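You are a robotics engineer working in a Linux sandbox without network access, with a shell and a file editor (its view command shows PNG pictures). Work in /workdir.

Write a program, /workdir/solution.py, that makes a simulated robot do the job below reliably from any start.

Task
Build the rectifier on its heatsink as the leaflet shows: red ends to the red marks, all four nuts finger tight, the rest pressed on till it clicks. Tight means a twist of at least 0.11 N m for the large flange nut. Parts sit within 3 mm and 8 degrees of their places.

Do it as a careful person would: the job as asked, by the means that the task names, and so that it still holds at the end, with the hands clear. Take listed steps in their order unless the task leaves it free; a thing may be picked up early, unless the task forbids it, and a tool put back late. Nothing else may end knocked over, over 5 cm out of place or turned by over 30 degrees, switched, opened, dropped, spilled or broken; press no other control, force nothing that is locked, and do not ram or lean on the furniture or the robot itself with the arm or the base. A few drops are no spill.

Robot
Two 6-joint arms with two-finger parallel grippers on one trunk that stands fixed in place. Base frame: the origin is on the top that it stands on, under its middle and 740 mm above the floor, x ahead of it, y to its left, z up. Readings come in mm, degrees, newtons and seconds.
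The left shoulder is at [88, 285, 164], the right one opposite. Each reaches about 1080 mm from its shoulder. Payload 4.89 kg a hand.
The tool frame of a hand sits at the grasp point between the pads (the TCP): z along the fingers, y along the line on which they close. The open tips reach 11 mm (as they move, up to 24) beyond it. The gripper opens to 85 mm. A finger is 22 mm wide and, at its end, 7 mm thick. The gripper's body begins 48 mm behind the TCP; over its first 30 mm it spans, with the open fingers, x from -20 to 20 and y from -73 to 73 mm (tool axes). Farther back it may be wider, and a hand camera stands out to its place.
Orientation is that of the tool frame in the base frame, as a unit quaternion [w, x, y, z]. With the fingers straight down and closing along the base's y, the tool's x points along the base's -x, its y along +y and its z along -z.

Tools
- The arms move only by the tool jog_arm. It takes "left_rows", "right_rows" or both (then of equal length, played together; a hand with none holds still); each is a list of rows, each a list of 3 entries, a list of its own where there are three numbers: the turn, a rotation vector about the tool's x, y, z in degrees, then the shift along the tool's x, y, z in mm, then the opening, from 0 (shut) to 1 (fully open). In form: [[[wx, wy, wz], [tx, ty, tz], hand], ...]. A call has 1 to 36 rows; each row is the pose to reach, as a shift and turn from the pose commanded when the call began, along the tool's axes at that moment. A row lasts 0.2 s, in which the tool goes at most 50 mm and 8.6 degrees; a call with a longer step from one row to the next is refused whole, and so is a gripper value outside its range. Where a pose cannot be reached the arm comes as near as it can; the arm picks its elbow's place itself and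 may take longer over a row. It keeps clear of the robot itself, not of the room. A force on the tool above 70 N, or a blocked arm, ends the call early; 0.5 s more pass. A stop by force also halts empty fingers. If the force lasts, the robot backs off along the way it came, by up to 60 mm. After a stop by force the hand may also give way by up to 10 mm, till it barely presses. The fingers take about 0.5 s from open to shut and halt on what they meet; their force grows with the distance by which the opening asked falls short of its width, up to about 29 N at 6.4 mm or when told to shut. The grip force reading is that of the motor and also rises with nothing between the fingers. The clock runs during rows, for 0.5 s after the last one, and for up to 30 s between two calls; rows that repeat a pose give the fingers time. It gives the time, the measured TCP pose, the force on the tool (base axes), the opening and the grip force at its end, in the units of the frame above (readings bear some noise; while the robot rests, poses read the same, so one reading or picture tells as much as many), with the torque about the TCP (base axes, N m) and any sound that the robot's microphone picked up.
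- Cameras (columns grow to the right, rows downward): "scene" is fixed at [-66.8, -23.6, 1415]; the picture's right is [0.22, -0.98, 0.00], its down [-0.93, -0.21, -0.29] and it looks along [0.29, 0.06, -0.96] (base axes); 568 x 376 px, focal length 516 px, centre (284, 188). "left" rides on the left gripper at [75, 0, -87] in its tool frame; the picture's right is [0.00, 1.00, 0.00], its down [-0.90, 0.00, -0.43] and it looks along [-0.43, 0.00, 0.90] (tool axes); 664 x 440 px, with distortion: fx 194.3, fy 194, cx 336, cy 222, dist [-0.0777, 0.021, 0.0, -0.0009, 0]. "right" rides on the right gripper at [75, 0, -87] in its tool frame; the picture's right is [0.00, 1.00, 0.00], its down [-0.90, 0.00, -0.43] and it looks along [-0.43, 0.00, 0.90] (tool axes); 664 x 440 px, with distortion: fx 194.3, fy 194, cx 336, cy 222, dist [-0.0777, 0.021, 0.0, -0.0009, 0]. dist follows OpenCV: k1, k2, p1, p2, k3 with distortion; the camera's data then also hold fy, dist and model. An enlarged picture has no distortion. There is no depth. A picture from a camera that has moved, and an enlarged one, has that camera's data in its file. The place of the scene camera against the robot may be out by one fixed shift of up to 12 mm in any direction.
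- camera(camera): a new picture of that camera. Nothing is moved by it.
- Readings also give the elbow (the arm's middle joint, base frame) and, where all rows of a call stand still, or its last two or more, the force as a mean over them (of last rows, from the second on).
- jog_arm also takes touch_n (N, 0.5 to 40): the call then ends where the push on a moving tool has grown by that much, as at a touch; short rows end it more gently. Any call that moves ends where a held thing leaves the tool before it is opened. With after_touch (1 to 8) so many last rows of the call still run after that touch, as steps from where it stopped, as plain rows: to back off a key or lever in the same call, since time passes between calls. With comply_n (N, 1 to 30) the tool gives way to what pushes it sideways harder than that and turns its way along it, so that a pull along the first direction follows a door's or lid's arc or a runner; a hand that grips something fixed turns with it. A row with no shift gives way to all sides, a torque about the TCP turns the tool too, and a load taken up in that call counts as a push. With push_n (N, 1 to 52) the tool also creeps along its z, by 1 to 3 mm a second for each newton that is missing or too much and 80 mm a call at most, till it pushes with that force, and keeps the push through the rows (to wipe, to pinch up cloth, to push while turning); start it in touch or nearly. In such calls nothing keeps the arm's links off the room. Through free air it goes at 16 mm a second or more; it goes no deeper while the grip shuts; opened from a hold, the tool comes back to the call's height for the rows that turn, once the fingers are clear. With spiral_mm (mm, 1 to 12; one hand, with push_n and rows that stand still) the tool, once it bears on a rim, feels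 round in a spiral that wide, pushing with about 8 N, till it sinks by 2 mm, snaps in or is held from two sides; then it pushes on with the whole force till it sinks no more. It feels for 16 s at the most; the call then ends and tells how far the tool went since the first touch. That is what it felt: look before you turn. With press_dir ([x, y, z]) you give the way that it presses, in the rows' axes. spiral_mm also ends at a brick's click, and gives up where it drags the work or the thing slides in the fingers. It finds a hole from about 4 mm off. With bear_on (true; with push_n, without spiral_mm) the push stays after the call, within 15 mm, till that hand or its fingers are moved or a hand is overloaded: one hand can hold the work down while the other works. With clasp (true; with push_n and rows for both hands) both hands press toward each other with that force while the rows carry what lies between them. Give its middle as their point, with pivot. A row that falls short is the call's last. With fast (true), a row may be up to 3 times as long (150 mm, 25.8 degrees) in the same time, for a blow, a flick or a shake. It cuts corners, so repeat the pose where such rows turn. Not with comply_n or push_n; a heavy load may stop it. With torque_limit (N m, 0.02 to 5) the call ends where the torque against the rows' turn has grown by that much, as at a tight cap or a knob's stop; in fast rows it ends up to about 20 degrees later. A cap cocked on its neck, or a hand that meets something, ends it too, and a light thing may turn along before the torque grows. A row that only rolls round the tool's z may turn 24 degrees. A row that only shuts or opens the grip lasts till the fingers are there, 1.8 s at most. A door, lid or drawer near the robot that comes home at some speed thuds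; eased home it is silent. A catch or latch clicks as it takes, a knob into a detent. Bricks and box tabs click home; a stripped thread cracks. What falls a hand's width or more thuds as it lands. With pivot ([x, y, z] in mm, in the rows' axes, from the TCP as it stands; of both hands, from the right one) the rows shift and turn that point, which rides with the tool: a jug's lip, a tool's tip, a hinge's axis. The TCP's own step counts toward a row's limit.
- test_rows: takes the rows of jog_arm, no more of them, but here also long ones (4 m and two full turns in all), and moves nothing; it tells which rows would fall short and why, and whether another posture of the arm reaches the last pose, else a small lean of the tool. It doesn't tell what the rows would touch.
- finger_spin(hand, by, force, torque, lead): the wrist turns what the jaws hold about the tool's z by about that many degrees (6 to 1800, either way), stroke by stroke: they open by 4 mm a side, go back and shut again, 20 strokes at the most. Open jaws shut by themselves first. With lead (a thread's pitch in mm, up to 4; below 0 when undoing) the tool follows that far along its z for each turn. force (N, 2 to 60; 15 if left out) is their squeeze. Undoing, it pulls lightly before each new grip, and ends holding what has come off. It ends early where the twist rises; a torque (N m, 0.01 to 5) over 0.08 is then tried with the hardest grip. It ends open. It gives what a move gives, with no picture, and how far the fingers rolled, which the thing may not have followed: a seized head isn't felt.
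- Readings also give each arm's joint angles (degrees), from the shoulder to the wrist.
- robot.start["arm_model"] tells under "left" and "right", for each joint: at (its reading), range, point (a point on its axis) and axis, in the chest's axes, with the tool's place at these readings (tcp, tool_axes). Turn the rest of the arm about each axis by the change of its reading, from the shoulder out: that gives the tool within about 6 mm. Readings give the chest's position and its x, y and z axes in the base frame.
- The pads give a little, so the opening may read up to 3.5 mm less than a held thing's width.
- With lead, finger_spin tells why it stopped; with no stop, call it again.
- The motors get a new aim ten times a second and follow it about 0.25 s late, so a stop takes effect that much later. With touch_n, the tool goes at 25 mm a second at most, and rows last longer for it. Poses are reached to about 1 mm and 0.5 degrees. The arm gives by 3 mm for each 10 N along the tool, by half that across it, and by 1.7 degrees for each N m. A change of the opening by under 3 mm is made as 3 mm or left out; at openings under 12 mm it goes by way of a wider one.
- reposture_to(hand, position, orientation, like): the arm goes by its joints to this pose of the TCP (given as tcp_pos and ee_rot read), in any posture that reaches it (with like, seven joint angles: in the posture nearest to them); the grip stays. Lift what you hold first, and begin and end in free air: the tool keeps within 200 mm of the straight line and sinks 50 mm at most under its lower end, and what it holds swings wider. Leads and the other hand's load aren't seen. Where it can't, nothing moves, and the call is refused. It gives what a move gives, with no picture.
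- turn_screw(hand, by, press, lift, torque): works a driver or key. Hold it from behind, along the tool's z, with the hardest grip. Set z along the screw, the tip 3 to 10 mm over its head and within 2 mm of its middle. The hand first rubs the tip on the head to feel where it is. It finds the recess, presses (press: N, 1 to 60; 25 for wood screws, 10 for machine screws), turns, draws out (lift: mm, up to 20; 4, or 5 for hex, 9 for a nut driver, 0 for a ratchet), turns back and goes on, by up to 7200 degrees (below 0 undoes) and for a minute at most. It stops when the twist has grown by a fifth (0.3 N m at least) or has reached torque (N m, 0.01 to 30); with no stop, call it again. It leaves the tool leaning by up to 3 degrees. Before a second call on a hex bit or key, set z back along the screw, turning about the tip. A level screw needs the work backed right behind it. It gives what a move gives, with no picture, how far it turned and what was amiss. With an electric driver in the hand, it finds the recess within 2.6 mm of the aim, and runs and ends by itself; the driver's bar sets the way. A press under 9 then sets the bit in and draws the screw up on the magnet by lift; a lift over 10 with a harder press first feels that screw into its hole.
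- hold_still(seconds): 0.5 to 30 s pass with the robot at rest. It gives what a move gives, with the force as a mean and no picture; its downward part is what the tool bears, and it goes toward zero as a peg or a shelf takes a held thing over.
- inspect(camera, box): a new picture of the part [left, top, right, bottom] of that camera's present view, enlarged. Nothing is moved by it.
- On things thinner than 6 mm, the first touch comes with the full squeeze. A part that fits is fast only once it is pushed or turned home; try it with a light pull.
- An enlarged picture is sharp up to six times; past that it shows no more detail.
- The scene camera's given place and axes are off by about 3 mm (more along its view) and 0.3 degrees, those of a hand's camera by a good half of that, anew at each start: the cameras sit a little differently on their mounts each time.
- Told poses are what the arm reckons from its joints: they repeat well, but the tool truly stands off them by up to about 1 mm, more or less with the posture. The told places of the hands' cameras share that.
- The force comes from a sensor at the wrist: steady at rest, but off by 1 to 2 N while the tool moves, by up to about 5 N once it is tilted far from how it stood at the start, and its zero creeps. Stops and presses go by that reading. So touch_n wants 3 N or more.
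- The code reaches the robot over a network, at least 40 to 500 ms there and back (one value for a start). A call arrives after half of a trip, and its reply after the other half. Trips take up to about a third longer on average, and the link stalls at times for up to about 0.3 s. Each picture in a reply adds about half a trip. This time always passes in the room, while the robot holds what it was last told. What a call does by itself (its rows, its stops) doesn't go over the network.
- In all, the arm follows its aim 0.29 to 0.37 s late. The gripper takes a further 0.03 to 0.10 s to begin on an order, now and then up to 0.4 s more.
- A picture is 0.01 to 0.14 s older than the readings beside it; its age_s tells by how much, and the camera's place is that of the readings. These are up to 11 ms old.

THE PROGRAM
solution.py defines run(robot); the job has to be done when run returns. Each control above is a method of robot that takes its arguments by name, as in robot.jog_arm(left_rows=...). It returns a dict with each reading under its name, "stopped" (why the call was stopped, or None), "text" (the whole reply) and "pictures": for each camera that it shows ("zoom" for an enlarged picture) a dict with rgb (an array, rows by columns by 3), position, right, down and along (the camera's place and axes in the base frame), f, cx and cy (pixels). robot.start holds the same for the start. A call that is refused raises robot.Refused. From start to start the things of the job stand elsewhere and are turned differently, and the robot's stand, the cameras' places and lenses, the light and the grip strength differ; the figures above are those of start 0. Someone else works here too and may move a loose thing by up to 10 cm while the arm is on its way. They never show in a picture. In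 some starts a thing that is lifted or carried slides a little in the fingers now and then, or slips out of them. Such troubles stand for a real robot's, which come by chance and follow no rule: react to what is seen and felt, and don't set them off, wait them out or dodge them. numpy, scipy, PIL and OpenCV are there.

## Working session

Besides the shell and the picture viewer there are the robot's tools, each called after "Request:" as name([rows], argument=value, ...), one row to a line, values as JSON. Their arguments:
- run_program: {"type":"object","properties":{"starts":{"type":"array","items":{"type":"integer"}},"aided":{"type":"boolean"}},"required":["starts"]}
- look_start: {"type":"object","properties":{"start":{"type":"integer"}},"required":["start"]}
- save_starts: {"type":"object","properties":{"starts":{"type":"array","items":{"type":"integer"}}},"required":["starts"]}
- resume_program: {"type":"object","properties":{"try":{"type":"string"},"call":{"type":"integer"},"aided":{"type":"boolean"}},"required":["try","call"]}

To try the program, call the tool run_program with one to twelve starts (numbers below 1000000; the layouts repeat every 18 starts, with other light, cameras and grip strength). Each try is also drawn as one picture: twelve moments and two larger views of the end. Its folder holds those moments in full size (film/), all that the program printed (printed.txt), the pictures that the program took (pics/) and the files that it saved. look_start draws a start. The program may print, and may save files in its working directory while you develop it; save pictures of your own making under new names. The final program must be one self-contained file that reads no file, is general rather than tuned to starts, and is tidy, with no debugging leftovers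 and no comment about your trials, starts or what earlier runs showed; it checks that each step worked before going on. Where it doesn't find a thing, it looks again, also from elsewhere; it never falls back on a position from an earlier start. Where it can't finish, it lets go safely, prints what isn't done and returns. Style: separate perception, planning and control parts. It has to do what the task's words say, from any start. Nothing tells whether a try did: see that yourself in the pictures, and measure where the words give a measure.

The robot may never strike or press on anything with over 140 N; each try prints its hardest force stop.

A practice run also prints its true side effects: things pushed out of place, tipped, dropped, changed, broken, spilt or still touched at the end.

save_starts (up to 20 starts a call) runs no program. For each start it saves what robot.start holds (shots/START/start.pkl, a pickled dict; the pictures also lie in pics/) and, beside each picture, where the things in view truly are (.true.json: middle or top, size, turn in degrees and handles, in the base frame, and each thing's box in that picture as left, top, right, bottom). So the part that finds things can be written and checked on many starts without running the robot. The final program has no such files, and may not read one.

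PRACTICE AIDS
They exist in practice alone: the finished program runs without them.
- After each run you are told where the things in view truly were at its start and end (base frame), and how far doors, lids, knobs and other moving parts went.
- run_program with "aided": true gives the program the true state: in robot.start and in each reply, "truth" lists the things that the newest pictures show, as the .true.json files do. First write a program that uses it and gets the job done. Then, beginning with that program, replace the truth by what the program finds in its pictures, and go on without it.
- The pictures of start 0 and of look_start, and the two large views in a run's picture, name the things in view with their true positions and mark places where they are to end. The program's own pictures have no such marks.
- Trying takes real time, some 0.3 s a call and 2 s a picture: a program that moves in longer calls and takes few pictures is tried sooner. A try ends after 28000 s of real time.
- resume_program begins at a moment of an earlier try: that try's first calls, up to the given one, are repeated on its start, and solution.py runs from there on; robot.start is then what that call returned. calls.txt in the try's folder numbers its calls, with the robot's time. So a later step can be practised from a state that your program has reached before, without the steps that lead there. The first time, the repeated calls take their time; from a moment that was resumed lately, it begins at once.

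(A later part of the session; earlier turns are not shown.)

```bash
cd /workdir; cat src/26_find.py src/27_search.py
```

```text
def ramp(value, zero, one):
    return np.clip((value - zero) / (one - zero), 0, 1)


def colour_maps(rgb, bench):
    """For each colour of the parts, how well every pixel agrees with it (0 to 1)."""
    red, green, blue = cv2.split(np.log((rgb + 4) / (bench + 4)).astype(np.float32))
    light = np.maximum(np.maximum(red, green), blue)
    tint, hue = cv2.cartToPolar(red - green, blue - green, angleInDegrees=True)

    def hued(middle, width, least):
        return ramp(np.abs(wrap(hue - middle)), width + 3, width - 3) * ramp(tint, 0.6 * least, 1.2 * least)

    pale = ramp(tint, 0.24, 0.14)
    maps = {"red": hued(5, 24, 0.28), "yellow": hued(-90, 13, 0.5), "blue": hued(140, 28, 0.34),
            "wood": hued(-63, 12, 0.22), "white": pale * ramp(light, 0.12, 0.3),
            "black": ramp(tint, 0.4, 0.25) * ramp(light, -0.2, -0.55),
            "thing": ramp(np.hypot(tint / 0.06, light / 0.2), 0.7, 1.3)}
    glare = (np.maximum(0.5 * ramp(light, 0.35, 0.55), 0.8 * ramp(rgb[..., 0], 225, 245))
             * (1 - np.maximum(maps["red"], maps["yellow"])))
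    maps["copper"] = np.maximum(hued(-38, 16, 0.26), glare)
    maps["brass"] = np.maximum(hued(-66, 14, 0.18), glare)
    maps["steel"] = np.maximum(hued(145, 35, 0.085) * ramp(tint, 0.55, 0.4), 0.8 * maps["white"])
    maps["blank"] = maps["white"]
    maps["hole"] = np.maximum(ramp(light, -0.15, -0.45), 0.4 * maps["steel"])
    return maps


class Thing:
    """A part of some kind at a pose. `quality` tells how well the pictures bore it out.
    A `stray` was found by a search, and need not lie flat on the bench."""

    def __init__(self, kind, where, quality=1.0, stray=False):
        self.kind, self.pose, self.quality, self.stray = kind, where, quality, stray

    @property
    def middle(self):
        return apply(self.pose, self.kind.shape.middle)

    @property
    def hull(self):
        return apply(self.pose, self.kind.shape.hull)


def tip_over(up):
    """The least rotation that makes a direction point straight up."""
    axis = np.cross(up, Z)
    return turn((unit(axis) if axis.any() else X) * angle_between(up, Z))


def resting(kind, up, yaw, spot):
    """The pose of a part that lies with one direction up, its middle straight over a spot."""
    rotation = turn(Z * yaw) @ tip_over(up)
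    middle = rotation @ kind.shape.middle
    return pose(spot - [middle[0], middle[1], (kind.shape.hull @ rotation[2]).min()], rotation)


def nearest_lie(kind, where):
    """The direction that points up when a part is laid down with the least turn from a pose."""
    up = where[2, :3]
    if up[2] > 0.7:
        return Z
    lies = [turn(Z * yaw) @ lie for lie in kind.ups for yaw in range(0, 360, kind.period or 10)]
    return max(lies, key=lambda lie: lie @ up)


def laid_down(kind, where, view):
    """The nearest pose in which a part rests on the bench, on the same line of sight."""
    shape = kind.shape
    rotation = tip_over(where[:3, :3] @ nearest_lie(kind, where)) @ where[:3, :3]
    height = ((shape.middle - shape.hull) @ rotation[2]).max()
    middle = view.on_level(view.project(apply(where, shape.middle)), height)
    return pose(middle - rotation @ shape.middle, rotation)


def stencils(shape, where, project, size):
    """How a shape looks from above: a mask for each of its colours, and one for all of it."""
    patches = [(apply(where, solid.points), solid.colour) for solid in shape.solids]
    patches.sort(key=lambda patch: round(patch[0][:, 2].mean()))
    patches += [(apply(where, mark.points), mark.colour) for mark in shape.marks
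                if mark.colour and where[2, :3] @ mark.normal > 0.7]
    colours = list({colour for _, colour in patches})
    labels = np.zeros(size, np.uint8)
    for points, colour in patches:
        fill(labels, project(points), 1 + colours.index(colour))
    return {colour: labels == 1 + k for k, colour in enumerate(colours) if colour}, labels > 0


CLEAR_FIND, LEAST_FIND = 0.75, 0.5


class Finder:
    """Finds the parts in a plan view. `free` is where they are still looked for, and `riddles`
    are the patches (colour, area, spot) that no part explains well."""

    def __init__(self, plan, spheres, fixtures=()):
        self.plan, self.riddles = plan, []
        hidden = (~plan.seen).astype(np.uint8)
        for *centre, radius in spheres[spheres[:, 2] + spheres[:, 3] < plan.eye[2] - 30]:
            sight = unit(centre - plan.eye)
            across = unit(np.cross(sight, Y))
            rim = circle(radius, sides=12) @ np.array([across, np.cross(sight, across)])
            fill(hidden, plan.project(centre + rim), 1)
        for shape, where in hand_cover(plan):
            for solid in shape.solids:
                fill(hidden, plan.project(apply(where, solid.points)), 1)
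        self.open = hidden == 0
        self.free = self.open.copy()
        for shape, where in fixtures:
            self.block_out(shape, where, 3.0)
        self.maps = colour_maps(plan.smooth, bench_colour(plan.smooth, self.free))

    def block_out(self, shape, where, margin=2.0):
        mask = np.zeros(self.free.shape, np.uint8)
        for solid in shape.solids:
            fill(mask, self.plan.project(apply(where, solid.points)), 1)
        self.free &= ~grown(mask, round(margin / self.plan.pixel_size))

    def claim(self, thing):
        """Blocks out a thing, but not a link that lies on its rest."""
        above = self.free & (self.maps["copper"] > 0.55) & (thing.kind is LINK_REST)
        self.block_out(thing.kind.shape, thing.pose)
        self.free |= above

    def keep_to(self, outline):
        mask = np.zeros(self.free.shape, np.uint8)
        fill(mask, self.plan.project(outline), 1)
        self.free &= mask > 0

    def shows(self, points, mask=None):
        """Which of the points lie in the part of the picture that is open to view."""
        pixels = self.plan.project(points)
        mask = self.open if mask is None else mask
        inside = self.plan.contains(pixels) & (points[..., 2] < self.plan.eye[2])
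        column, row = np.where(inside[..., None], pixels, 0).round().astype(int).transpose(-1, *range(pixels.ndim - 1))
        return inside & mask[row, column]

    def misses(self, thing):
        """Whether the spot of a thing is in clear view, and it is not there."""
        return self.shows(thing.hull, self.free).all() and self.agreement(thing.kind, thing.pose) < 0.25

    def blobs(self, colour, usable, least_width=0):
        """Areas (mm^2), middles, half sizes and masks of the patches of a colour, largest first."""
        mask = ((self.maps[colour] > 0.55) & usable).astype(np.uint8)
        mask = cv2.morphologyEx(mask, cv2.MORPH_CLOSE, np.ones((3, 3), np.uint8))
        size = round(least_width / self.plan.pixel_size / 2) * 2 + 1
        mask = cv2.morphologyEx(mask, cv2.MORPH_OPEN, np.ones((size, size), np.uint8))
        _, labels, stats, _ = cv2.connectedComponentsWithStats(mask)
        for k in 1 + np.argsort(-stats[1:, 4]):
            yield (stats[k, 4] * self.plan.pixel_size ** 2, stats[k, :2] + stats[k, 2:4] // 2,
                   stats[k, 2:4].max() / 2, lambda k=k: labels == k)

    def heatsink(self, done):
        """The fit of the heatsink with the parts of so many steps, by its two red marks, or None."""
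        marks = [self.plan.on_level(middle, HEATSINK_TOP) for area, middle, *_
                 in self.blobs("red", self.open) if 110 < area < 420]
        fits = []
        for a, b in itertools.permutations(marks, 2):
            if abs(np.linalg.norm(b - a) - 72) < 6:
                start = pose((a + b) / 2, turn(Z * heading(b - a))) @ pose((0, 57, 0))
                fits.append(fit_pose([self.plan], assembly_shape(done), start,
                                     spread((4, 4, 0.5), (0.1, 0.1, 3)), covers=hand_cover))
        best = max(fits, key=lambda fit: fit.share, default=None)
        return best if best and best.share > 0.45 and best.count > 200 else None

    def parts(self, kinds, tumbled):
        """The parts of these kinds that lie on the bench. Those of a tumbled kind may lie any
        way up. Clear finds come first, doubtful ones share out what is left."""
        found, doubtful = [], []
        for colour, rivals in itertools.groupby(kinds, lambda kind: kind.colour):
            rivals, untried = list(rivals), np.ones_like(self.free)
            lies = [(kind, up) for kind in rivals for up in kind.ups
                    if up is Z or kind in tumbled or kind.unsteady]
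            for _ in range(12):
                blobs = self.blobs(colour, self.free & untried, rivals[0].least_width)
                area, middle, half, mask = next(blobs, (0,) * 4)
                if area < rivals[0].least_area:
                    break
                thing = self.identify(lies, middle, half)
                if thing and thing.quality > CLEAR_FIND:
                    found.append(thing)
                    self.claim(thing)
                else:
                    doubtful += [thing] if thing else []
                    self.riddles.append((colour, area, self.plan.on_level(middle, 12.0)))
                    untried &= ~mask()
        for thing in sorted(doubtful, key=lambda thing: -thing.quality * thing.kind.shape.radius ** 0.1):
            if self.agreement(thing.kind, thing.pose) > 0.3:
                found.append(thing)
                self.claim(thing)
        return found

    def _evidence(self, colour, middle, half):
        """A cut-out round a pixel: 1 for the colour, -1 against it, 0 where that isn't known."""
        cut = [cv2.remap(image, pixel_grid(2 * half, 2 * half) + np.float32(middle - half), None,
                         cv2.INTER_NEAREST) for image in (self.maps[colour], self.free.view(np.uint8))]
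        return (2 * cut[0] - 1) * cut[1]

    def identify(self, lies, middle, half):
        """The part that best explains a patch round a pixel, given as (kind, up) what it may be."""
        radius = lies[0][0].shape.radius / self.plan.pixel_size
        if half > 3 * radius:
            return None
        things = [self.refine(kind, where) for kind, where in self._guesses(lies, middle, half)]
        best = max(things, key=lambda thing: thing.quality + 0.06 * (thing.pose[2, 2] > 0.9))
        return best if best.quality > LEAST_FIND else None

    def _guesses(self, lies, middle, half):
        """The few resting poses that explain the colours round a pixel best."""
        radius = lies[0][0].shape.radius / self.plan.pixel_size
        step = max(1, round(radius / 22))
        size = round(1.25 * radius / step) + 3
        play = round(min(half, radius) * 0.6 / step) + 3
        reach = size + play

        @functools.lru_cache(maxsize=None)
        def evidence(colour):
            return cv2.resize(self._evidence(colour, middle, reach * step), (2 * reach, 2 * reach),
                              interpolation=cv2.INTER_AREA)

        guesses = []
        for kind, up in lies:
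            height = apply(resting(kind, up, 0, np.zeros(3)), kind.shape.middle)[2]
            spot = self.plan.on_level(middle, height) * (1, 1, 0)
            for yaw in kind.yaws(up, 400):
                masks, whole = stencils(kind.shape, resting(kind, up, yaw, spot),
                                        lambda p: (self.plan.project(p) - middle + 0.5) / step + size - 0.5,
                                        (2 * size, 2 * size))
                masks = {colour: mask.astype(np.float32) for colour, mask in masks.items()}
                score = sum(cv2.matchTemplate(evidence(colour), mask, cv2.TM_CCORR)
                            for colour, mask in masks.items())
                _, gain, _, corner = cv2.minMaxLoc(score)
                pixel = middle + (np.array(corner) - play) * step
                guesses.append((gain, kind, tuple(up), yaw, self.plan.on_level(pixel, height) * (1, 1, 0)))
        guesses.sort(key=lambda guess: -guess[0])
        chosen = []
        for gain, kind, up, yaw, spot in guesses:
            period = (kind.period or 1) if abs(up[2]) > 0.99 else 360
            if (gain >= guesses[0][0] - 0.3 * abs(guesses[0][0]) and len(chosen) < 6
                    and not any(kind is k and up == u and abs(wrap(yaw - y, period)) < 25
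                                for k, u, y, _ in chosen)):
                chosen.append((kind, up, yaw, spot))
        return [(kind, resting(kind, np.array(up), yaw, spot)) for kind, up, yaw, spot in chosen]

    def refine(self, kind, start):
        """The part fitted near a pose: lying flat, or else propped on something."""
        reach = min(12.0, max(4.0, kind.shape.radius / 9 / self.plan.pixel_size))
        reaches = (reach, 0.7 * reach, *FINE_REACHES[2:])
        flat = fit_pose([self.plan], kind.shape, start, spread((4, 4, 0.3), (0.3, 0.3, 8)), reaches, hand_cover)
        fits = [(flat.share, flat)]
        if kind.shape.radius > 40:
            free = fit_pose([self.plan], kind.shape, flat.pose, spread((8, 8, 8), (8, 8, 8)), reaches, hand_cover)
            fits.append((free.share - 0.06, free))
        share, fit = max(fits, key=lambda pair: pair[0])
        return Thing(kind, fit.pose, math.sqrt(max(share, 0) * self.agreement(kind, fit.pose)))

    def agreement(self, kind, where):
        """How well the colours on and round a part agree with a pose of it (0 to 1)."""
        middle = self.plan.project(apply(where, kind.shape.middle)).round()
        half = round(1.4 * kind.shape.radius / self.plan.pixel_size) + 8
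        masks, whole = stencils(kind.shape, where, lambda p: self.plan.project(p) - middle + half,
                                (2 * half, 2 * half))
        evidence = {colour: self._evidence(colour, middle, half) for colour in {*masks, kind.colour}}
        known = evidence[kind.colour] != 0
        if not any(mask.any() for mask in masks.values()) or known[whole].mean() < 0.6:
            return 0.0
        shares = [(mask.sum() ** 0.5, 0.5 + 0.5 * evidence[colour][mask].mean())
                  for colour, mask in masks.items() if mask.any()]
        weights, shares = np.array(shares).T
        inside = np.exp(np.average(np.log(0.1 + 0.9 * shares), weights=weights))
        distance = cv2.distanceTransform((~whole).view(np.uint8), cv2.DIST_L2, 3) * self.plan.pixel_size
        around = np.maximum(evidence[kind.colour][(distance > 1.5) & (distance < 5)], 0).mean()
        return float(np.clip(inside - (0.5 if kind.colour == "black" else 1.2) * around, 0, 1))


class LeafletFinder:
    """Gathers, picture by picture, where the lower edge of the leaflet behind the heatsink runs."""

    def __init__(self, heatsink):
        self.frames = [heatsink @ pose((0, distance, -HEATSINK_TOP), turn(Z * yaw))
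                       for yaw in range(-9, 10) for distance in range(140, 270, 3)]
        self.along = np.arange(-380, 381, 5.0)
        self.votes = np.zeros((len(self.frames), len(self.along)))

    def add(self, finder):
        line = self.along[:, None] * X
        sides = []
        for offsets in ((3, 7, 14), (-3, -7, -14)):
            points = [np.array([apply(frame, line + Y * offset) for frame in self.frames]) for offset in offsets]
            sides.append((np.mean([lookup(finder.maps["thing"], finder.plan.project(p)) for p in points], 0),
                          finder.shows(points[-1])))
        (behind, open_behind), (before, open_before) = sides
        self.votes += (behind - before - 0.35) * open_behind * open_before

    def best(self):
        """The pose of the middle of that edge, or None while too little of it was seen."""
        sums = cv2.boxFilter(self.votes, -1, (round(LEAFLET_WIDTH / 5) + 1, 1), normalize=False,
                             borderType=cv2.BORDER_CONSTANT) - np.abs(self.along) / 1000
        row, column = np.unravel_index(sums.argmax(), sums.shape)
        return self.frames[row] @ pose(self.along[column] * X) if sums.max() > 8 else None


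def edge_field(rgb):
    """For each pixel the direction of its edge, as a vector at twice the angle, up to 1 long."""
    dx, dy = (cv2.Sobel(rgb, -1, k, 1 - k) / 4 for k in (1, 0))
    field = np.dstack([(dy * dy - dx * dx).sum(2), -2 * (dx * dy).sum(2)])
    size = np.linalg.norm(field, axis=2)
    strength = ramp(np.sqrt(size) / (rgb.mean(2) + 40), 0.03, 0.2)
    return field * (strength / (size + 1e-6))[..., None]


def drawn_edges(view, shape, where):
    """The pixels of a shape's visible edges, and their directions as in an edge field."""
    index = shape.visible(apply(inverse(where), view.eye))
    points = apply(where, shape.points[index])
    pixels = view.project(points)
    x, y = unit(view.project(points + 0.2 * shape.tangents[index] @ where[:3, :3].T) - pixels).T
    return pixels, np.c_[x * x - y * y, 2 * x * y]


def all_ups(kind):
    """Directions in a part's frame, evenly spread, but for those that its symmetry repeats."""
    for slope in np.radians(np.arange(0, 181, 22.5)):
        count = max(1, round((kind.period or 1) / 25 * math.sin(slope)))
        for angle in np.arange(count) * kind.period / count:
            yield turn(Z * angle) @ (math.sin(slope), 0, math.cos(slope))


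class Search:
    """Looks in one picture for a part that may lie in any pose near a spot: leaning on something,
    or on the work. What the work itself shows in the picture does not count for it."""

    def __init__(self, view, spheres, bench, kind, spot, reach):
        self.view, self.bench, self.kind, self.height = view, bench, kind, spot[2]
        self.colours = sorted({solid.colour for solid in kind.shape.solids} - {None})
        shrink = max(1, round(kind.shape.radius ** 0.6 / 3.2))
        growth = view.eye[2] / (view.eye[2] - spot[2])
        middle = view.on_level(view.project(spot), 0.0)[:2]
        half = (reach + kind.shape.radius) * growth + 10
        fine, self.plan = (PlanView([view], middle - half, middle + half, 0.5 * growth * k)
                           for k in (1, shrink))
        finder = Finder(fine, spheres, bench.fixtures())
        new_edges, new_colours = self._unexplained(finder)
        field = edge_field(cv2.GaussianBlur(fine.rgb, (0, 0), 0.5 * shrink)) * new_edges[..., None]
        layers = [*cv2.split(field), *((2 * finder.maps[c] - 1) * new_colours for c in self.colours)]
        self.layers = [cv2.resize(np.float32(layer), self.plan.rgb.shape[1::-1],
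                                  interpolation=cv2.INTER_AREA) for layer in layers]
        self.layers[:2] = [cv2.GaussianBlur(layer, (0, 0), 0.7) for layer in self.layers[:2]]

    def _unexplained(self, finder):
        """Where edges, and where colours, cannot be those of the work or of a known part."""
        bench, plan, work = self.bench, finder.plan, assembly_shape(self.bench.done)
        edges = np.ones(finder.open.shape, np.uint8)
        colours = finder.free | (finder.maps["white"] < 0.5)
        masks, _ = stencils(work, bench.heatsink, plan.project, edges.shape)
        for colour, mask in masks.items():
            colours &= ~grown(mask, 3) | (finder.maps[colour] < 0.3)
        for column, row in drawn_edges(plan, work, bench.heatsink)[0].round().astype(int):
            cv2.circle(edges, (column, row), 3, 0, -1)
        others = np.zeros_like(edges)
        for thing in bench.loose:
            if thing.kind is not LINK_REST and thing.quality > CLEAR_FIND:
                fill(others, plan.project(thing.hull), 1)
        for shape, where in bench.fitted_nuts():
            fill(others, plan.project(apply(where, shape.hull)), 1)
        new = finder.open & ~grown(others, 1)
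        return (edges > 0) & new, colours & new

    def _pattern(self, where, size):
        """The layers as the part would show in them, round its middle."""
        shape, plan = self.kind.shape, self.plan
        corner = plan.project(apply(where, shape.middle)).round() - size
        pixels, directions = drawn_edges(plan, shape, where)
        edges = np.zeros((2 * size + 1, 2 * size + 1, 2), np.float32)
        column, row = np.clip((pixels - corner).round().astype(int), 0, 2 * size).T
        edges[row, column] = directions
        masks, whole = stencils(shape, where, lambda p: plan.project(p) - corner, edges.shape[:2])
        return np.float32([*cv2.split(edges / max(1, edges.any(2).sum()) ** 0.7),
                           *(0.15 * masks[colour] / whole.sum() ** 0.7 for colour in self.colours)])

    def _size(self, point):
        return math.ceil(1.1 * self.kind.shape.radius * self.plan.scale(point)) + 2

    def support(self, where):
        """How much of the edges and colours the part explains at a pose, and how well the colour
        of its telling mark agrees (-1 to 1)."""
        middle = apply(where, self.kind.shape.middle)
        patterns, centre = self._pattern(where, self._size(middle)), tuple(self.plan.project(middle).round())
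        gains = np.array([(cv2.getRectSubPix(layer, pattern.shape, centre) * pattern).sum()
                          for layer, pattern in zip(self.layers, patterns)])
        shares = dict(zip(self.colours, gains[2:] / (patterns[2:].sum((1, 2)) + 0.01)))
        return gains.sum(), shares.get(self.kind.mark, 0.0)

    def _matches(self):
        """For every orientation the greatest gain, and the pixel that gives it."""
        shape, below = self.kind.shape, np.r_[self.plan.eye[:2], self.height]
        size = self._size(below)
        for up in all_ups(self.kind):
            rotation = resting(self.kind, up, 0, below)[:3, :3]
            upright = self._pattern(pose(below - rotation @ shape.middle, rotation), size)
            for yaw in self.kind.yaws(up, 500):
                spin = cv2.getRotationMatrix2D((size, size), yaw, 1)
                patterns = [cv2.warpAffine(pattern, spin, pattern.shape) for pattern in upright]
                c, s = math.cos(math.radians(2 * yaw)), math.sin(math.radians(2 * yaw))
                patterns[:2] = c * patterns[0] + s * patterns[1], c * patterns[1] - s * patterns[0]
                gains = sum(cv2.matchTemplate(layer, pattern, cv2.TM_CCORR)
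                            for layer, pattern in zip(self.layers, patterns))
                _, gain, _, corner = cv2.minMaxLoc(gains)
                yield gain, np.add(corner, size), turn(Z * yaw) @ rotation

    def guesses(self, count=10):
        """The poses that explain most, no two of them alike."""
        apart, chosen = 0.5 * self._size(self.height * Z), []
        for _, pixel, rotation in sorted(self._matches(), key=lambda match: -match[0]):
            near = [other for spot, other in chosen if np.linalg.norm(spot - pixel) < apart]
            if len(near) < 0.7 * count and all(np.linalg.norm(turn_vector(rotation @ other.T)) > 20
                                               for other in near):
                chosen.append((pixel, rotation))
            if len(chosen) == count:
                break
        return [self._lowered(pixel, rotation) for pixel, rotation in chosen]

    def _lowered(self, pixel, rotation):
        """The pose of the part on a line of sight at which it meets the bench or the work."""
        shape, sight = self.kind.shape, unit(self.plan.ray(pixel))
        rotation = turn(np.degrees(np.cross(-Z, sight))) @ rotation
        for height in np.arange(130 + shape.radius / 2, 0, -2.0):
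            where = pose(self.plan.on_level(pixel, height) - rotation @ shape.middle, rotation)
            if self.bench.overlap(shape, where) > 1.5:
                break
        return where


def fit_stray(views, shape, start, covers):
    """The fit of a shape in any pose: to the first picture, along its line of sight to where the
    second bears it out best, and then to both."""
    free = spread((5, 5, 5), (12, 12, 12))
    reaches = reaches_for(views[0], start[:3, 3], shape.radius ** 0.5)
    where = fit_pose(views[:1], shape, start, free, reaches, covers).pose
    sight = unit(apply(where, shape.middle) - views[0].eye)
    where = max((shifted(where, sight * depth) for depth in np.arange(-21, 22, 3.0)),
                key=lambda there: EdgeMatch(views[1], shape, there, 3).weights(3).sum())
    return fit_pose(views, shape, where, free, FINE_REACHES[1:], covers)


def fit_resting(views, kind, where, covers):
    """The fit of a part that rests on the bench near a pose."""
    fit = fit_pose(views, kind.shape, laid_down(kind, where, views[0]), spread((3, 3, 1), (0.3, 0.3, 8)),
                   FINE_REACHES, covers)
    fit.pose = shifted(fit.pose, -Z * apply(fit.pose, kind.shape.hull)[:, 2].min())
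    return fit


def find_stray(searches):
    """The part that two searches from different places agree on, or None. It is unlikely to lean
    where there is nothing to lean on."""
    bench, kind, best, most = searches[0].bench, searches[0].kind, None, 0.8
    views, work = [search.view for search in searches], bench.cover()

    def covers(view):
        return hand_cover(view) + work

    for search, order in zip(searches, (views, views[::-1])):
        for guess in search.guesses():
            free = fit_stray(order, kind.shape, guess, covers)
            propped = any(shape_gap(kind.shape, free.pose, *other, 5.0) < 4 for other in bench.obstacles())
            fits = [(free, 1.0 if propped else 0.7)]
            if free.share > 0.4 and apply(free.pose, kind.shape.hull)[:, 2].min() < 8:
                fits.append((fit_resting(order, kind, free.pose, covers), 1.1))
            for fit, odds in fits:
                if fit.share > 0.55 and bench.overlap(kind.shape, fit.pose) < 5:
                    gain, marked = np.mean([other.support(fit.pose) for other in searches], 0)
                    if odds * fit.share * gain > most and marked > -0.4:
                        best, most = Thing(kind, fit.pose, 0.95, stray=True), odds * fit.share * gain
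    return best
```

```bash
cd /workdir; cat src/30_kinematics.py src/32_space.py src/36_lookout.py
```

```text
# ======================================================================================
# Planning: the arms' postures, clearances and paths
# ======================================================================================

FINGERS_DOWN = np.diag([-1.0, 1.0, -1.0])
UPPER_ARM, FOREARM, SIDE_STEP, WRIST_STEP, TOOL_LENGTH = 425.0, 392.0, 134.0, 100.0, 242.0


def pointing_down(yaw, lean=0.0):
    """Tool orientation turned by yaw about the vertical and leaned about its closing line."""
    return turn(Z * yaw) @ FINGERS_DOWN @ turn(Y * lean)


def beads(start, end, radius, count):
    return np.c_[np.linspace(start, end, count), np.full(count, radius)]


def sphere_gap(a, b, margins=0.0):
    """The least gap between two sets of spheres, less a margin for each of the first."""
    return (cdist(a[:, :3], b[:, :3]) - (a[:, 3] + margins)[:, None] - b[:, 3]).min()


MAST = np.vstack([beads((0, 0, 0), (0, 0, 70), 52, 3), beads((-85, 0, 100), (48, 0, 100), 32, 7),
                  beads((0, 0, 100), (-240, 0, 1100), 24, 36)])
HAND_BEADS = np.array([(80, 0, -100, 30), (0, 0, -142, 42), (-8, 0, -105, 48), (0, 0, -65, 30),
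                       (0, 45, -75, 28), (0, -45, -75, 28), (0, 38, -38, 25), (0, -38, -38, 25)], float)
FINGER_BEADS = np.array([(0, 20, 3, 22), (0, -20, 3, 22)], float)


class Linkage:
    """One arm. A posture is (swing, reach, height, pitch, bend, roll): the first joint, the place
    of the first wrist joint in the arm's plane, and the three angles of the wrist."""

    def __init__(self, model, chest):
        self.base = np.array(model["point"][0], float) + chest
        self.mirror = np.array([1.0, math.copysign(1, model["axis"][0][2]), 1.0])
        self.limits = np.array([model["range"][k] for k in (0, 1, 3, 4, 5, 6)], float)

    def posture(self, tool):
        """The posture that puts the tool at a pose, or None."""
        along, across = tool[:3, 2] * self.mirror, tool[:3, 0] * self.mirror
        wrist = (tool[:3, 3] - self.base) * self.mirror - TOOL_LENGTH * along
        radius = math.hypot(wrist[0], wrist[1])
        if radius < SIDE_STEP + 10:
            return None
        swing = heading(wrist) - math.degrees(math.asin(SIDE_STEP / radius))
        ahead, side = self._plane(swing)
        bend = -math.asin(np.clip(along @ side, -1, 1))
        hang = along + side * math.sin(bend)
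        pitch = math.atan2(-hang @ ahead, -hang[2])
        link = math.cos(pitch) * ahead - math.sin(pitch) * Z
        first = wrist - WRIST_STEP * link
        roll = math.atan2(-np.cross(link, across) @ along, -link @ across)
        return np.array([wrap(swing), first @ ahead, first[2], *np.degrees([pitch, bend, roll])])

    @staticmethod
    def _plane(swing):
        c, s = math.cos(math.radians(swing)), math.sin(math.radians(swing))
        return np.array([c, s, 0]), np.array([-s, c, 0])

    def joints(self, posture):
        """The six joint angles of a posture, or None beyond the arm's span."""
        swing, reach, height, pitch, bend, roll = posture
        cosine = (reach ** 2 + height ** 2 - UPPER_ARM ** 2 - FOREARM ** 2) / (2 * UPPER_ARM * FOREARM)
        if abs(cosine) > 1:
            return None
        elbow = math.acos(cosine)
        lift = math.atan2(reach, height) - math.atan2(FOREARM * math.sin(elbow), UPPER_ARM + FOREARM * cosine)
        lift, elbow = math.degrees(lift), math.degrees(elbow)
        return np.array([swing, lift, elbow, lift + elbow - pitch, 90 + bend, roll])

    def allows(self, posture):
        joints = None if posture is None else self.joints(posture)
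        margin = np.array([2, 2, 1, 2, 2, 2])
        return (joints is not None and joints[2] > 14 and abs(posture[4]) < 66
                and np.all(joints > self.limits[:, 0] + margin)
                and np.all(joints < self.limits[:, 1] - margin))

    def _wrist(self, posture):
        ahead, side = self._plane(posture[0])
        pitch, bend, roll = np.radians(posture[3:])
        link = math.cos(pitch) * ahead - math.sin(pitch) * Z
        along = -(math.sin(pitch) * ahead + math.cos(pitch) * Z) * math.cos(bend) - side * math.sin(bend)
        across = -link * math.cos(roll) - np.cross(along, link) * math.sin(roll)
        return ahead, side, link, along, across, posture[1] * ahead + posture[2] * Z

    def tool(self, posture):
        _, side, link, along, across, first = self._wrist(posture)
        point = first + SIDE_STEP * side + WRIST_STEP * link + TOOL_LENGTH * along
        along, across = along * self.mirror, across * self.mirror
        return pose(self.base + point * self.mirror, np.array([across, np.cross(along, across), along]).T)

    def spheres(self, posture):
        """The arm as spheres: (base and upper arm, elbow and forearm, wrist, hand)."""
        ahead, side, link, along, _, first = self._wrist(posture)
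        lift = math.radians(self.joints(posture)[1])
        elbow = UPPER_ARM * (math.sin(lift) * ahead + math.cos(lift) * Z)
        second, third = first + SIDE_STEP * side, first + SIDE_STEP * side + WRIST_STEP * link
        groups = [np.vstack([beads(-self.base[2] * Z, -67 * Z, 74, 3), beads(-24 * Z, 20 * Z, 58, 2),
                             beads(40 * side, 158 * side, 61, 4),
                             beads(138 * side, elbow + 138 * side, 53, 11)]),
                  np.vstack([beads(elbow + 20 * side, elbow + 150 * side, 58, 4),
                             beads(elbow + 7 * side, elbow + 1.1 * (first - elbow) + 7 * side, 42, 13)]),
                  np.vstack([beads(first - 6 * side, second, 42, 5), beads(second - 20 * link, third, 42, 5),
                             beads(third - 20 * along, third + 70 * along, 42, 4)])]
        for group in groups:
            group[:, :3] = self.base + group[:, :3] * self.mirror
        return (*groups, np.c_[apply(self.tool(posture), HAND_BEADS[:, :3]), HAND_BEADS[:, 3]])


TRAVEL_MARGIN = 18.0
LINK_MARGIN, CAMERA_MARGIN, LOAD_MARGIN = 27.0, 7.0, -10.0
CLUTTER_TOP = 50.0
PARKING = [np.array([swing, 150, 760, 0, 0, 0], float) for swing in (75, 120, 20, -30)]


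class Room:
    """What the arms keep clear of: walls (outward normal, offset) and boxes (pose, low, high).
    The `works` are boxes that the hands go near only when they have something to do there."""

    def __init__(self, walls, boxes, works):
        self.normals = np.array([normal for normal, _ in walls], float)
        self.offsets = np.array([offset for _, offset in walls], float)
        self.boxes, self.works = [self._box(*box) for box in boxes], [self._box(*box) for box in works]

    @staticmethod
    def _box(frame, low, high):
        return inverse(frame), np.add(low, high) / 2, np.subtract(high, low) / 2

    @staticmethod
    def _box_gap(box, spheres):
        back, middle, half = box
        beyond = np.abs(apply(back, spheres[:, :3]) - middle) - half
        return (np.linalg.norm(np.maximum(beyond, 0), axis=1) + np.minimum(beyond.max(1), 0)
                - spheres[:, 3]).min()

    def clearance(self, spheres):
        walls = (self.offsets - spheres[:, :3] @ self.normals.T - spheres[:, 3:]).min()
        return min(walls, *(self._box_gap(box, spheres) for box in self.boxes))

    def headroom(self, spheres):
        """The gap to the work and to whatever may lie on the bench."""
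        return min((spheres[:, 2] - spheres[:, 3]).min() - CLUTTER_TOP,
                   *(self._box_gap(box, spheres) for box in self.works))


def unknown_room():
    """The space that is free wherever the heatsink may stand."""
    return Room([(X, 540), (Y, 650), (-Y, 650)], [(np.eye(4), (-600, 200, -700), (-185, 900, 310))],
                [(np.eye(4), (380, -900, 0), (900, 900, 270))])


def known_room(bench):
    """The walls, a cabinet, the neighbour's things and the leaflet, as they stand to the heatsink."""
    x, y = bench.origin[:2, 3]
    leaflet, half = bench.leaflet, LEAFLET_WIDTH / 2 + 6
    if leaflet is None:
        leaflet, half = bench.origin @ pose((0, 165, -HEATSINK_TOP)), half + 80
    top = max([HEATSINK.high[2]] + [step.place[2, 3] + step.kind.shape.high[2] for step in STEPS[:bench.done]])
    return Room([(X, x + 430), (Y, y + 760)],
                [(pose((x, y, 0)), (-900, 280, -700), (-505, 800, 230)),
                 (pose((x, y, 0)), (100, -1200, 0), (430, -560, 270)),
                 (leaflet @ pose(rotation=turn(X * -30)), (-half, 0, 0), (half, 120, 310))],
                [(bench.heatsink, (-106, -75, -HEATSINK_TOP), (106, 75, top)),
                 *((thing.pose, thing.kind.shape.low, thing.kind.shape.high)
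                   for thing in bench.loose if thing.stray)])


def load_spheres(shape, held):
    """Spheres that enclose a shape held at a pose in the tool's frame."""
    size = shape.high - shape.low
    longest, count = size.argmax(), math.ceil(size.max() / 18)
    centres = np.tile(shape.middle, (count, 1))
    centres[:, longest] = shape.low[longest] + size[longest] * (np.arange(count) + 0.5) / count
    size[longest] /= count
    return np.c_[apply(held, centres), np.full(count, np.linalg.norm(size) / 2)]


class Space:
    """The free space of one arm, given the room, the other arm's spheres and what it carries
    (spheres in the tool's frame)."""

    def __init__(self, linkage, room, other, load=None):
        self.linkage, self.room, self.other = linkage, room, other
        load = np.zeros((0, 4)) if load is None else load
        self.carried = np.vstack([HAND_BEADS, FINGER_BEADS, load])
        self.margins = np.repeat([CAMERA_MARGIN, LINK_MARGIN, LOAD_MARGIN],
                                 [1, len(self.carried) - len(load) - 1, len(load)])

    def _hand(self, tool):
        return np.c_[apply(tool, self.carried[:, :3]), self.carried[:, 3]]

    def gaps(self, posture, travelling=True):
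        """The gaps of a posture to the room, the mast, the arms' links and the things below.
        At work, the hand and its load may come near the room and these things."""
        if not self.linkage.allows(posture):
            return np.full(5, -np.inf)
        upper, fore, wrist, _ = self.linkage.spheres(posture)
        hand = self._hand(self.linkage.tool(posture))
        outer = np.vstack([upper[5:], fore, wrist])
        wrist_caps = 2 * wrist[[5, 10]] - wrist[[6, 11]]
        shy = np.vstack([outer, wrist_caps, hand if travelling else hand[:0]])
        mast = min(sphere_gap(outer, MAST), sphere_gap(hand, MAST, np.minimum(self.margins, 0)))
        own = min(sphere_gap(wrist, upper) - LINK_MARGIN, sphere_gap(hand, upper, self.margins),
                  sphere_gap(hand, fore) + 10)
        return np.array([self.room.clearance(shy), mast, own,
                         min(sphere_gap(outer, self.other) - LINK_MARGIN,
                             sphere_gap(hand, self.other, self.margins)),
                         self.room.headroom(shy)])

    def clearance(self, posture, travelling=True):
        return self.gaps(posture, travelling).min()

    def hover(self, tool, way, least):
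        """The pose from which the tool goes in: back along a way till it is free to travel."""
        for distance in np.arange(least, 240, 6.0):
            raised = shifted(tool, way * distance)
            there = self._hand(raised)
            if min(self.room.headroom(there), self.room.clearance(there)) > 4:
                break
        return raised

    def steps(self, start, goal, length=42.0, angle=7.5):
        """Postures from start to goal, close enough together to be rows."""
        shares = np.linspace(0, 1, 9)[:, None]
        tools = [self.linkage.tool(p) for p in start + shares * (goal - start)]
        longest = np.max([gap(a, b) for a, b in zip(tools, tools[1:])], 0) * 8
        count = max(1, math.ceil(max(longest[0] / length, longest[1] / angle,
                                     abs(goal[0] - start[0]) / 9)))
        return start + np.arange(1, count + 1)[:, None] / count * (goal - start)

    def path(self, start, goal):
        """Postures that lead from start to goal with room to spare, or None."""
        lead_in = self._lead_in(start)
        start = lead_in[-1]
        at_ends = np.minimum(self.gaps(start), self.gaps(goal)) - 2
        if not np.isfinite(at_ends).all():
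            return None
        for margin in (TRAVEL_MARGIN, TRAVEL_MARGIN / 3):
            needed = np.minimum(margin, at_ends)
            for vias in self._detours(start, goal):
                if all((self.gaps(via) >= needed).all() for via in vias):
                    corners = [start, *vias, goal]
                    postures = np.vstack([self.steps(a, b) for a, b in zip(corners, corners[1:])])
                    order = np.argsort(np.arange(len(postures)) % 4, kind="stable")
                    if all((self.gaps(p) >= needed).all() for p in postures[order]):
                        return [*lead_in[1:], *postures]
        return None

    def _lead_in(self, posture):
        """A posture and, where it is at the end of the arm's range, small steps back into that."""
        easy, postures = np.array([posture[0], 450, max(posture[2], 450), 0, 0, 0]), [posture]
        while len(postures) < 8 and not self.linkage.allows(postures[-1]):
            postures.append(postures[-1] + 0.025 * (easy - posture))
        return postures

    @staticmethod
    def _detours(start, goal):
        def raised(posture, height):
            return np.r_[posture[:2], max(posture[2], height), posture[3:]]

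        yield []
        top = max(start[2], goal[2])
        for rise in (0, 40, 90, 160):
            yield [raised(start, top + rise), raised(goal, top + rise)]
        chance = np.random.default_rng(0)
        for attempt in range(400):
            ends = [start, goal] if attempt % 2 else [start + chance.random() * (goal - start)]
            scatter = np.array([12, 90, 70, 10, 10, 0]) * (0.5 + attempt % 160 / 80)
            vias = [end + scatter * chance.normal(size=6) + [0, 0, 40, 0, 0, 0] for end in ends]
            if attempt % 4 == 1:
                vias[0][5], vias[1][5] = start[5], goal[5]
                vias.insert(1, np.r_[vias[0][:5], goal[5]] if attempt % 8 == 1
                            else np.r_[vias[1][:5], start[5]])
            yield vias


LOOKOUT_HEIGHT, LOOKOUT_YAWS = 390.0, (0, 90, -90, 180)
TILE = 280.0


def in_sight(view, spheres, covers, points):
    """Which points on the bench show from above in a hand camera's whole picture."""
    lengths = np.linalg.norm(points - view.eye, axis=1)
    seen = view.contains(view.project(points), 12) & (view.eye[2] - points[:, 2] > 0.68 * lengths)
    centres, radii = spheres[:, :3] - view.eye, spheres[:, 3:] + 12
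    below = centres[:, 2] < -60
    along = centres[below] @ unit(points[seen] - view.eye).T
    seen[seen] = ((centres[below] ** 2).sum(1)[:, None] - along ** 2 > radii[below] ** 2).all(0)
    for shape, where in covers:
        back = inverse(where)
        seen[seen] = ~shape.hides(apply(back, points[seen]), apply(back, view.eye))
    return seen


def seen_from(planner, lenses, side, tool, points):
    """Which points a hand's camera would see with the tool at a pose: none, if it can't be there.
    `lenses` gives for a side the function that predicts its picture."""
    bench, linkage = planner.bench, planner.linkages[side]
    space, posture = Space(linkage, planner.room, planner.parked[side, 0]), linkage.posture(tool)
    if space.clearance(posture) < TRAVEL_MARGIN:
        return np.zeros(len(points), bool)
    spheres = np.vstack([MAST, space.other, *linkage.spheres(posture)[:3]])
    covers = [(fingers_shape(round(FULL_OPENING)), tool), (HEATSINK_BODY, bench.heatsink)]
    covers += [] if bench.leaflet is None else [(LEAFLET, bench.leaflet)]
    return in_sight(lenses[side](tool), spheres, covers, points)


def best_lookout(planner, lenses, used):
    """The side and tool pose, not yet used, from which most is seen of what is still wanted."""
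    bench, wanted, options = planner.bench, planner.bench.wanted(), []
    chosen = wanted > 0.01 * wanted.max()
    for side, x, y, yaw in itertools.product(lenses, (-150, -40, 70), range(-360, 481, 120), LOOKOUT_YAWS):
        tool = pose((*(bench.heatsink[:2, 3] + (x, y)), LOOKOUT_HEIGHT), pointing_down(yaw))
        if all(max(gap(tool, old)) > 20 for old in used):
            seen = seen_from(planner, lenses, side, tool, bench.cells[chosen])
            worth = (1.0 if side == planner.active else 0.8) * (1 - abs(yaw) / 1200)
            options.append((worth * wanted[chosen][seen].sum(), side, tool))
    return max(options, key=lambda option: option[0])[1:]


def best_stands(planner, lenses, spot, reach, bearing):
    """The side and two tool poses that look down on a spot from either side, about along a bearing."""
    points, options = spot + np.c_[np.r_[circle(reach), circle(reach / 2)], np.zeros(48)], []
    for side, yaw, swing, rise, aside in itertools.product(lenses, LOOKOUT_YAWS, (0, 60, 120), (0, 80),
                                                           (0, 0.3)):
        height, rotation = 230 + 1.3 * reach + rise, pointing_down(yaw)
        middle = spot + height * (Z + aside * unit((300, 0.1, 0) - spot * (1, 1, 0)))
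        way = 0.17 * height * turn(Z * (bearing + swing)) @ X
        tools = [pose(middle + k * way - lenses[side](pose(rotation=rotation)).eye, rotation) for k in (-1, 1)]
        seen = np.prod([seen_from(planner, lenses, side, tool, points).mean() for tool in tools])
        cost = (side != planner.active) + abs(yaw) / 180 + swing / 120 + rise / 80 + aside * 3
        options.append((seen * (1 - 0.05 * cost), side, tools))
    seen, side, tools = max(options, key=lambda option: option[0])
    if not seen:
        raise Setback("there is nowhere to look from")
    return side, tools


def tiles_over(points, weights):
    """The corners of the squares that take in most of the weighted points."""
    order = np.argsort(-weights)
    chosen = points[order[:np.searchsorted(np.cumsum(weights[order]), 0.95 * weights.sum()) + 1], :2]
    low, high = chosen.min(0) - 40, chosen.max(0) + 40
    counts = np.ceil((high - low) / TILE).astype(int)
    size = (high - low) / counts
    return low, high, [np.c_[oblong(*size, *(low + size * np.add(index, 0.5))), np.zeros(4)]
                       for index in np.ndindex(*counts)]
```

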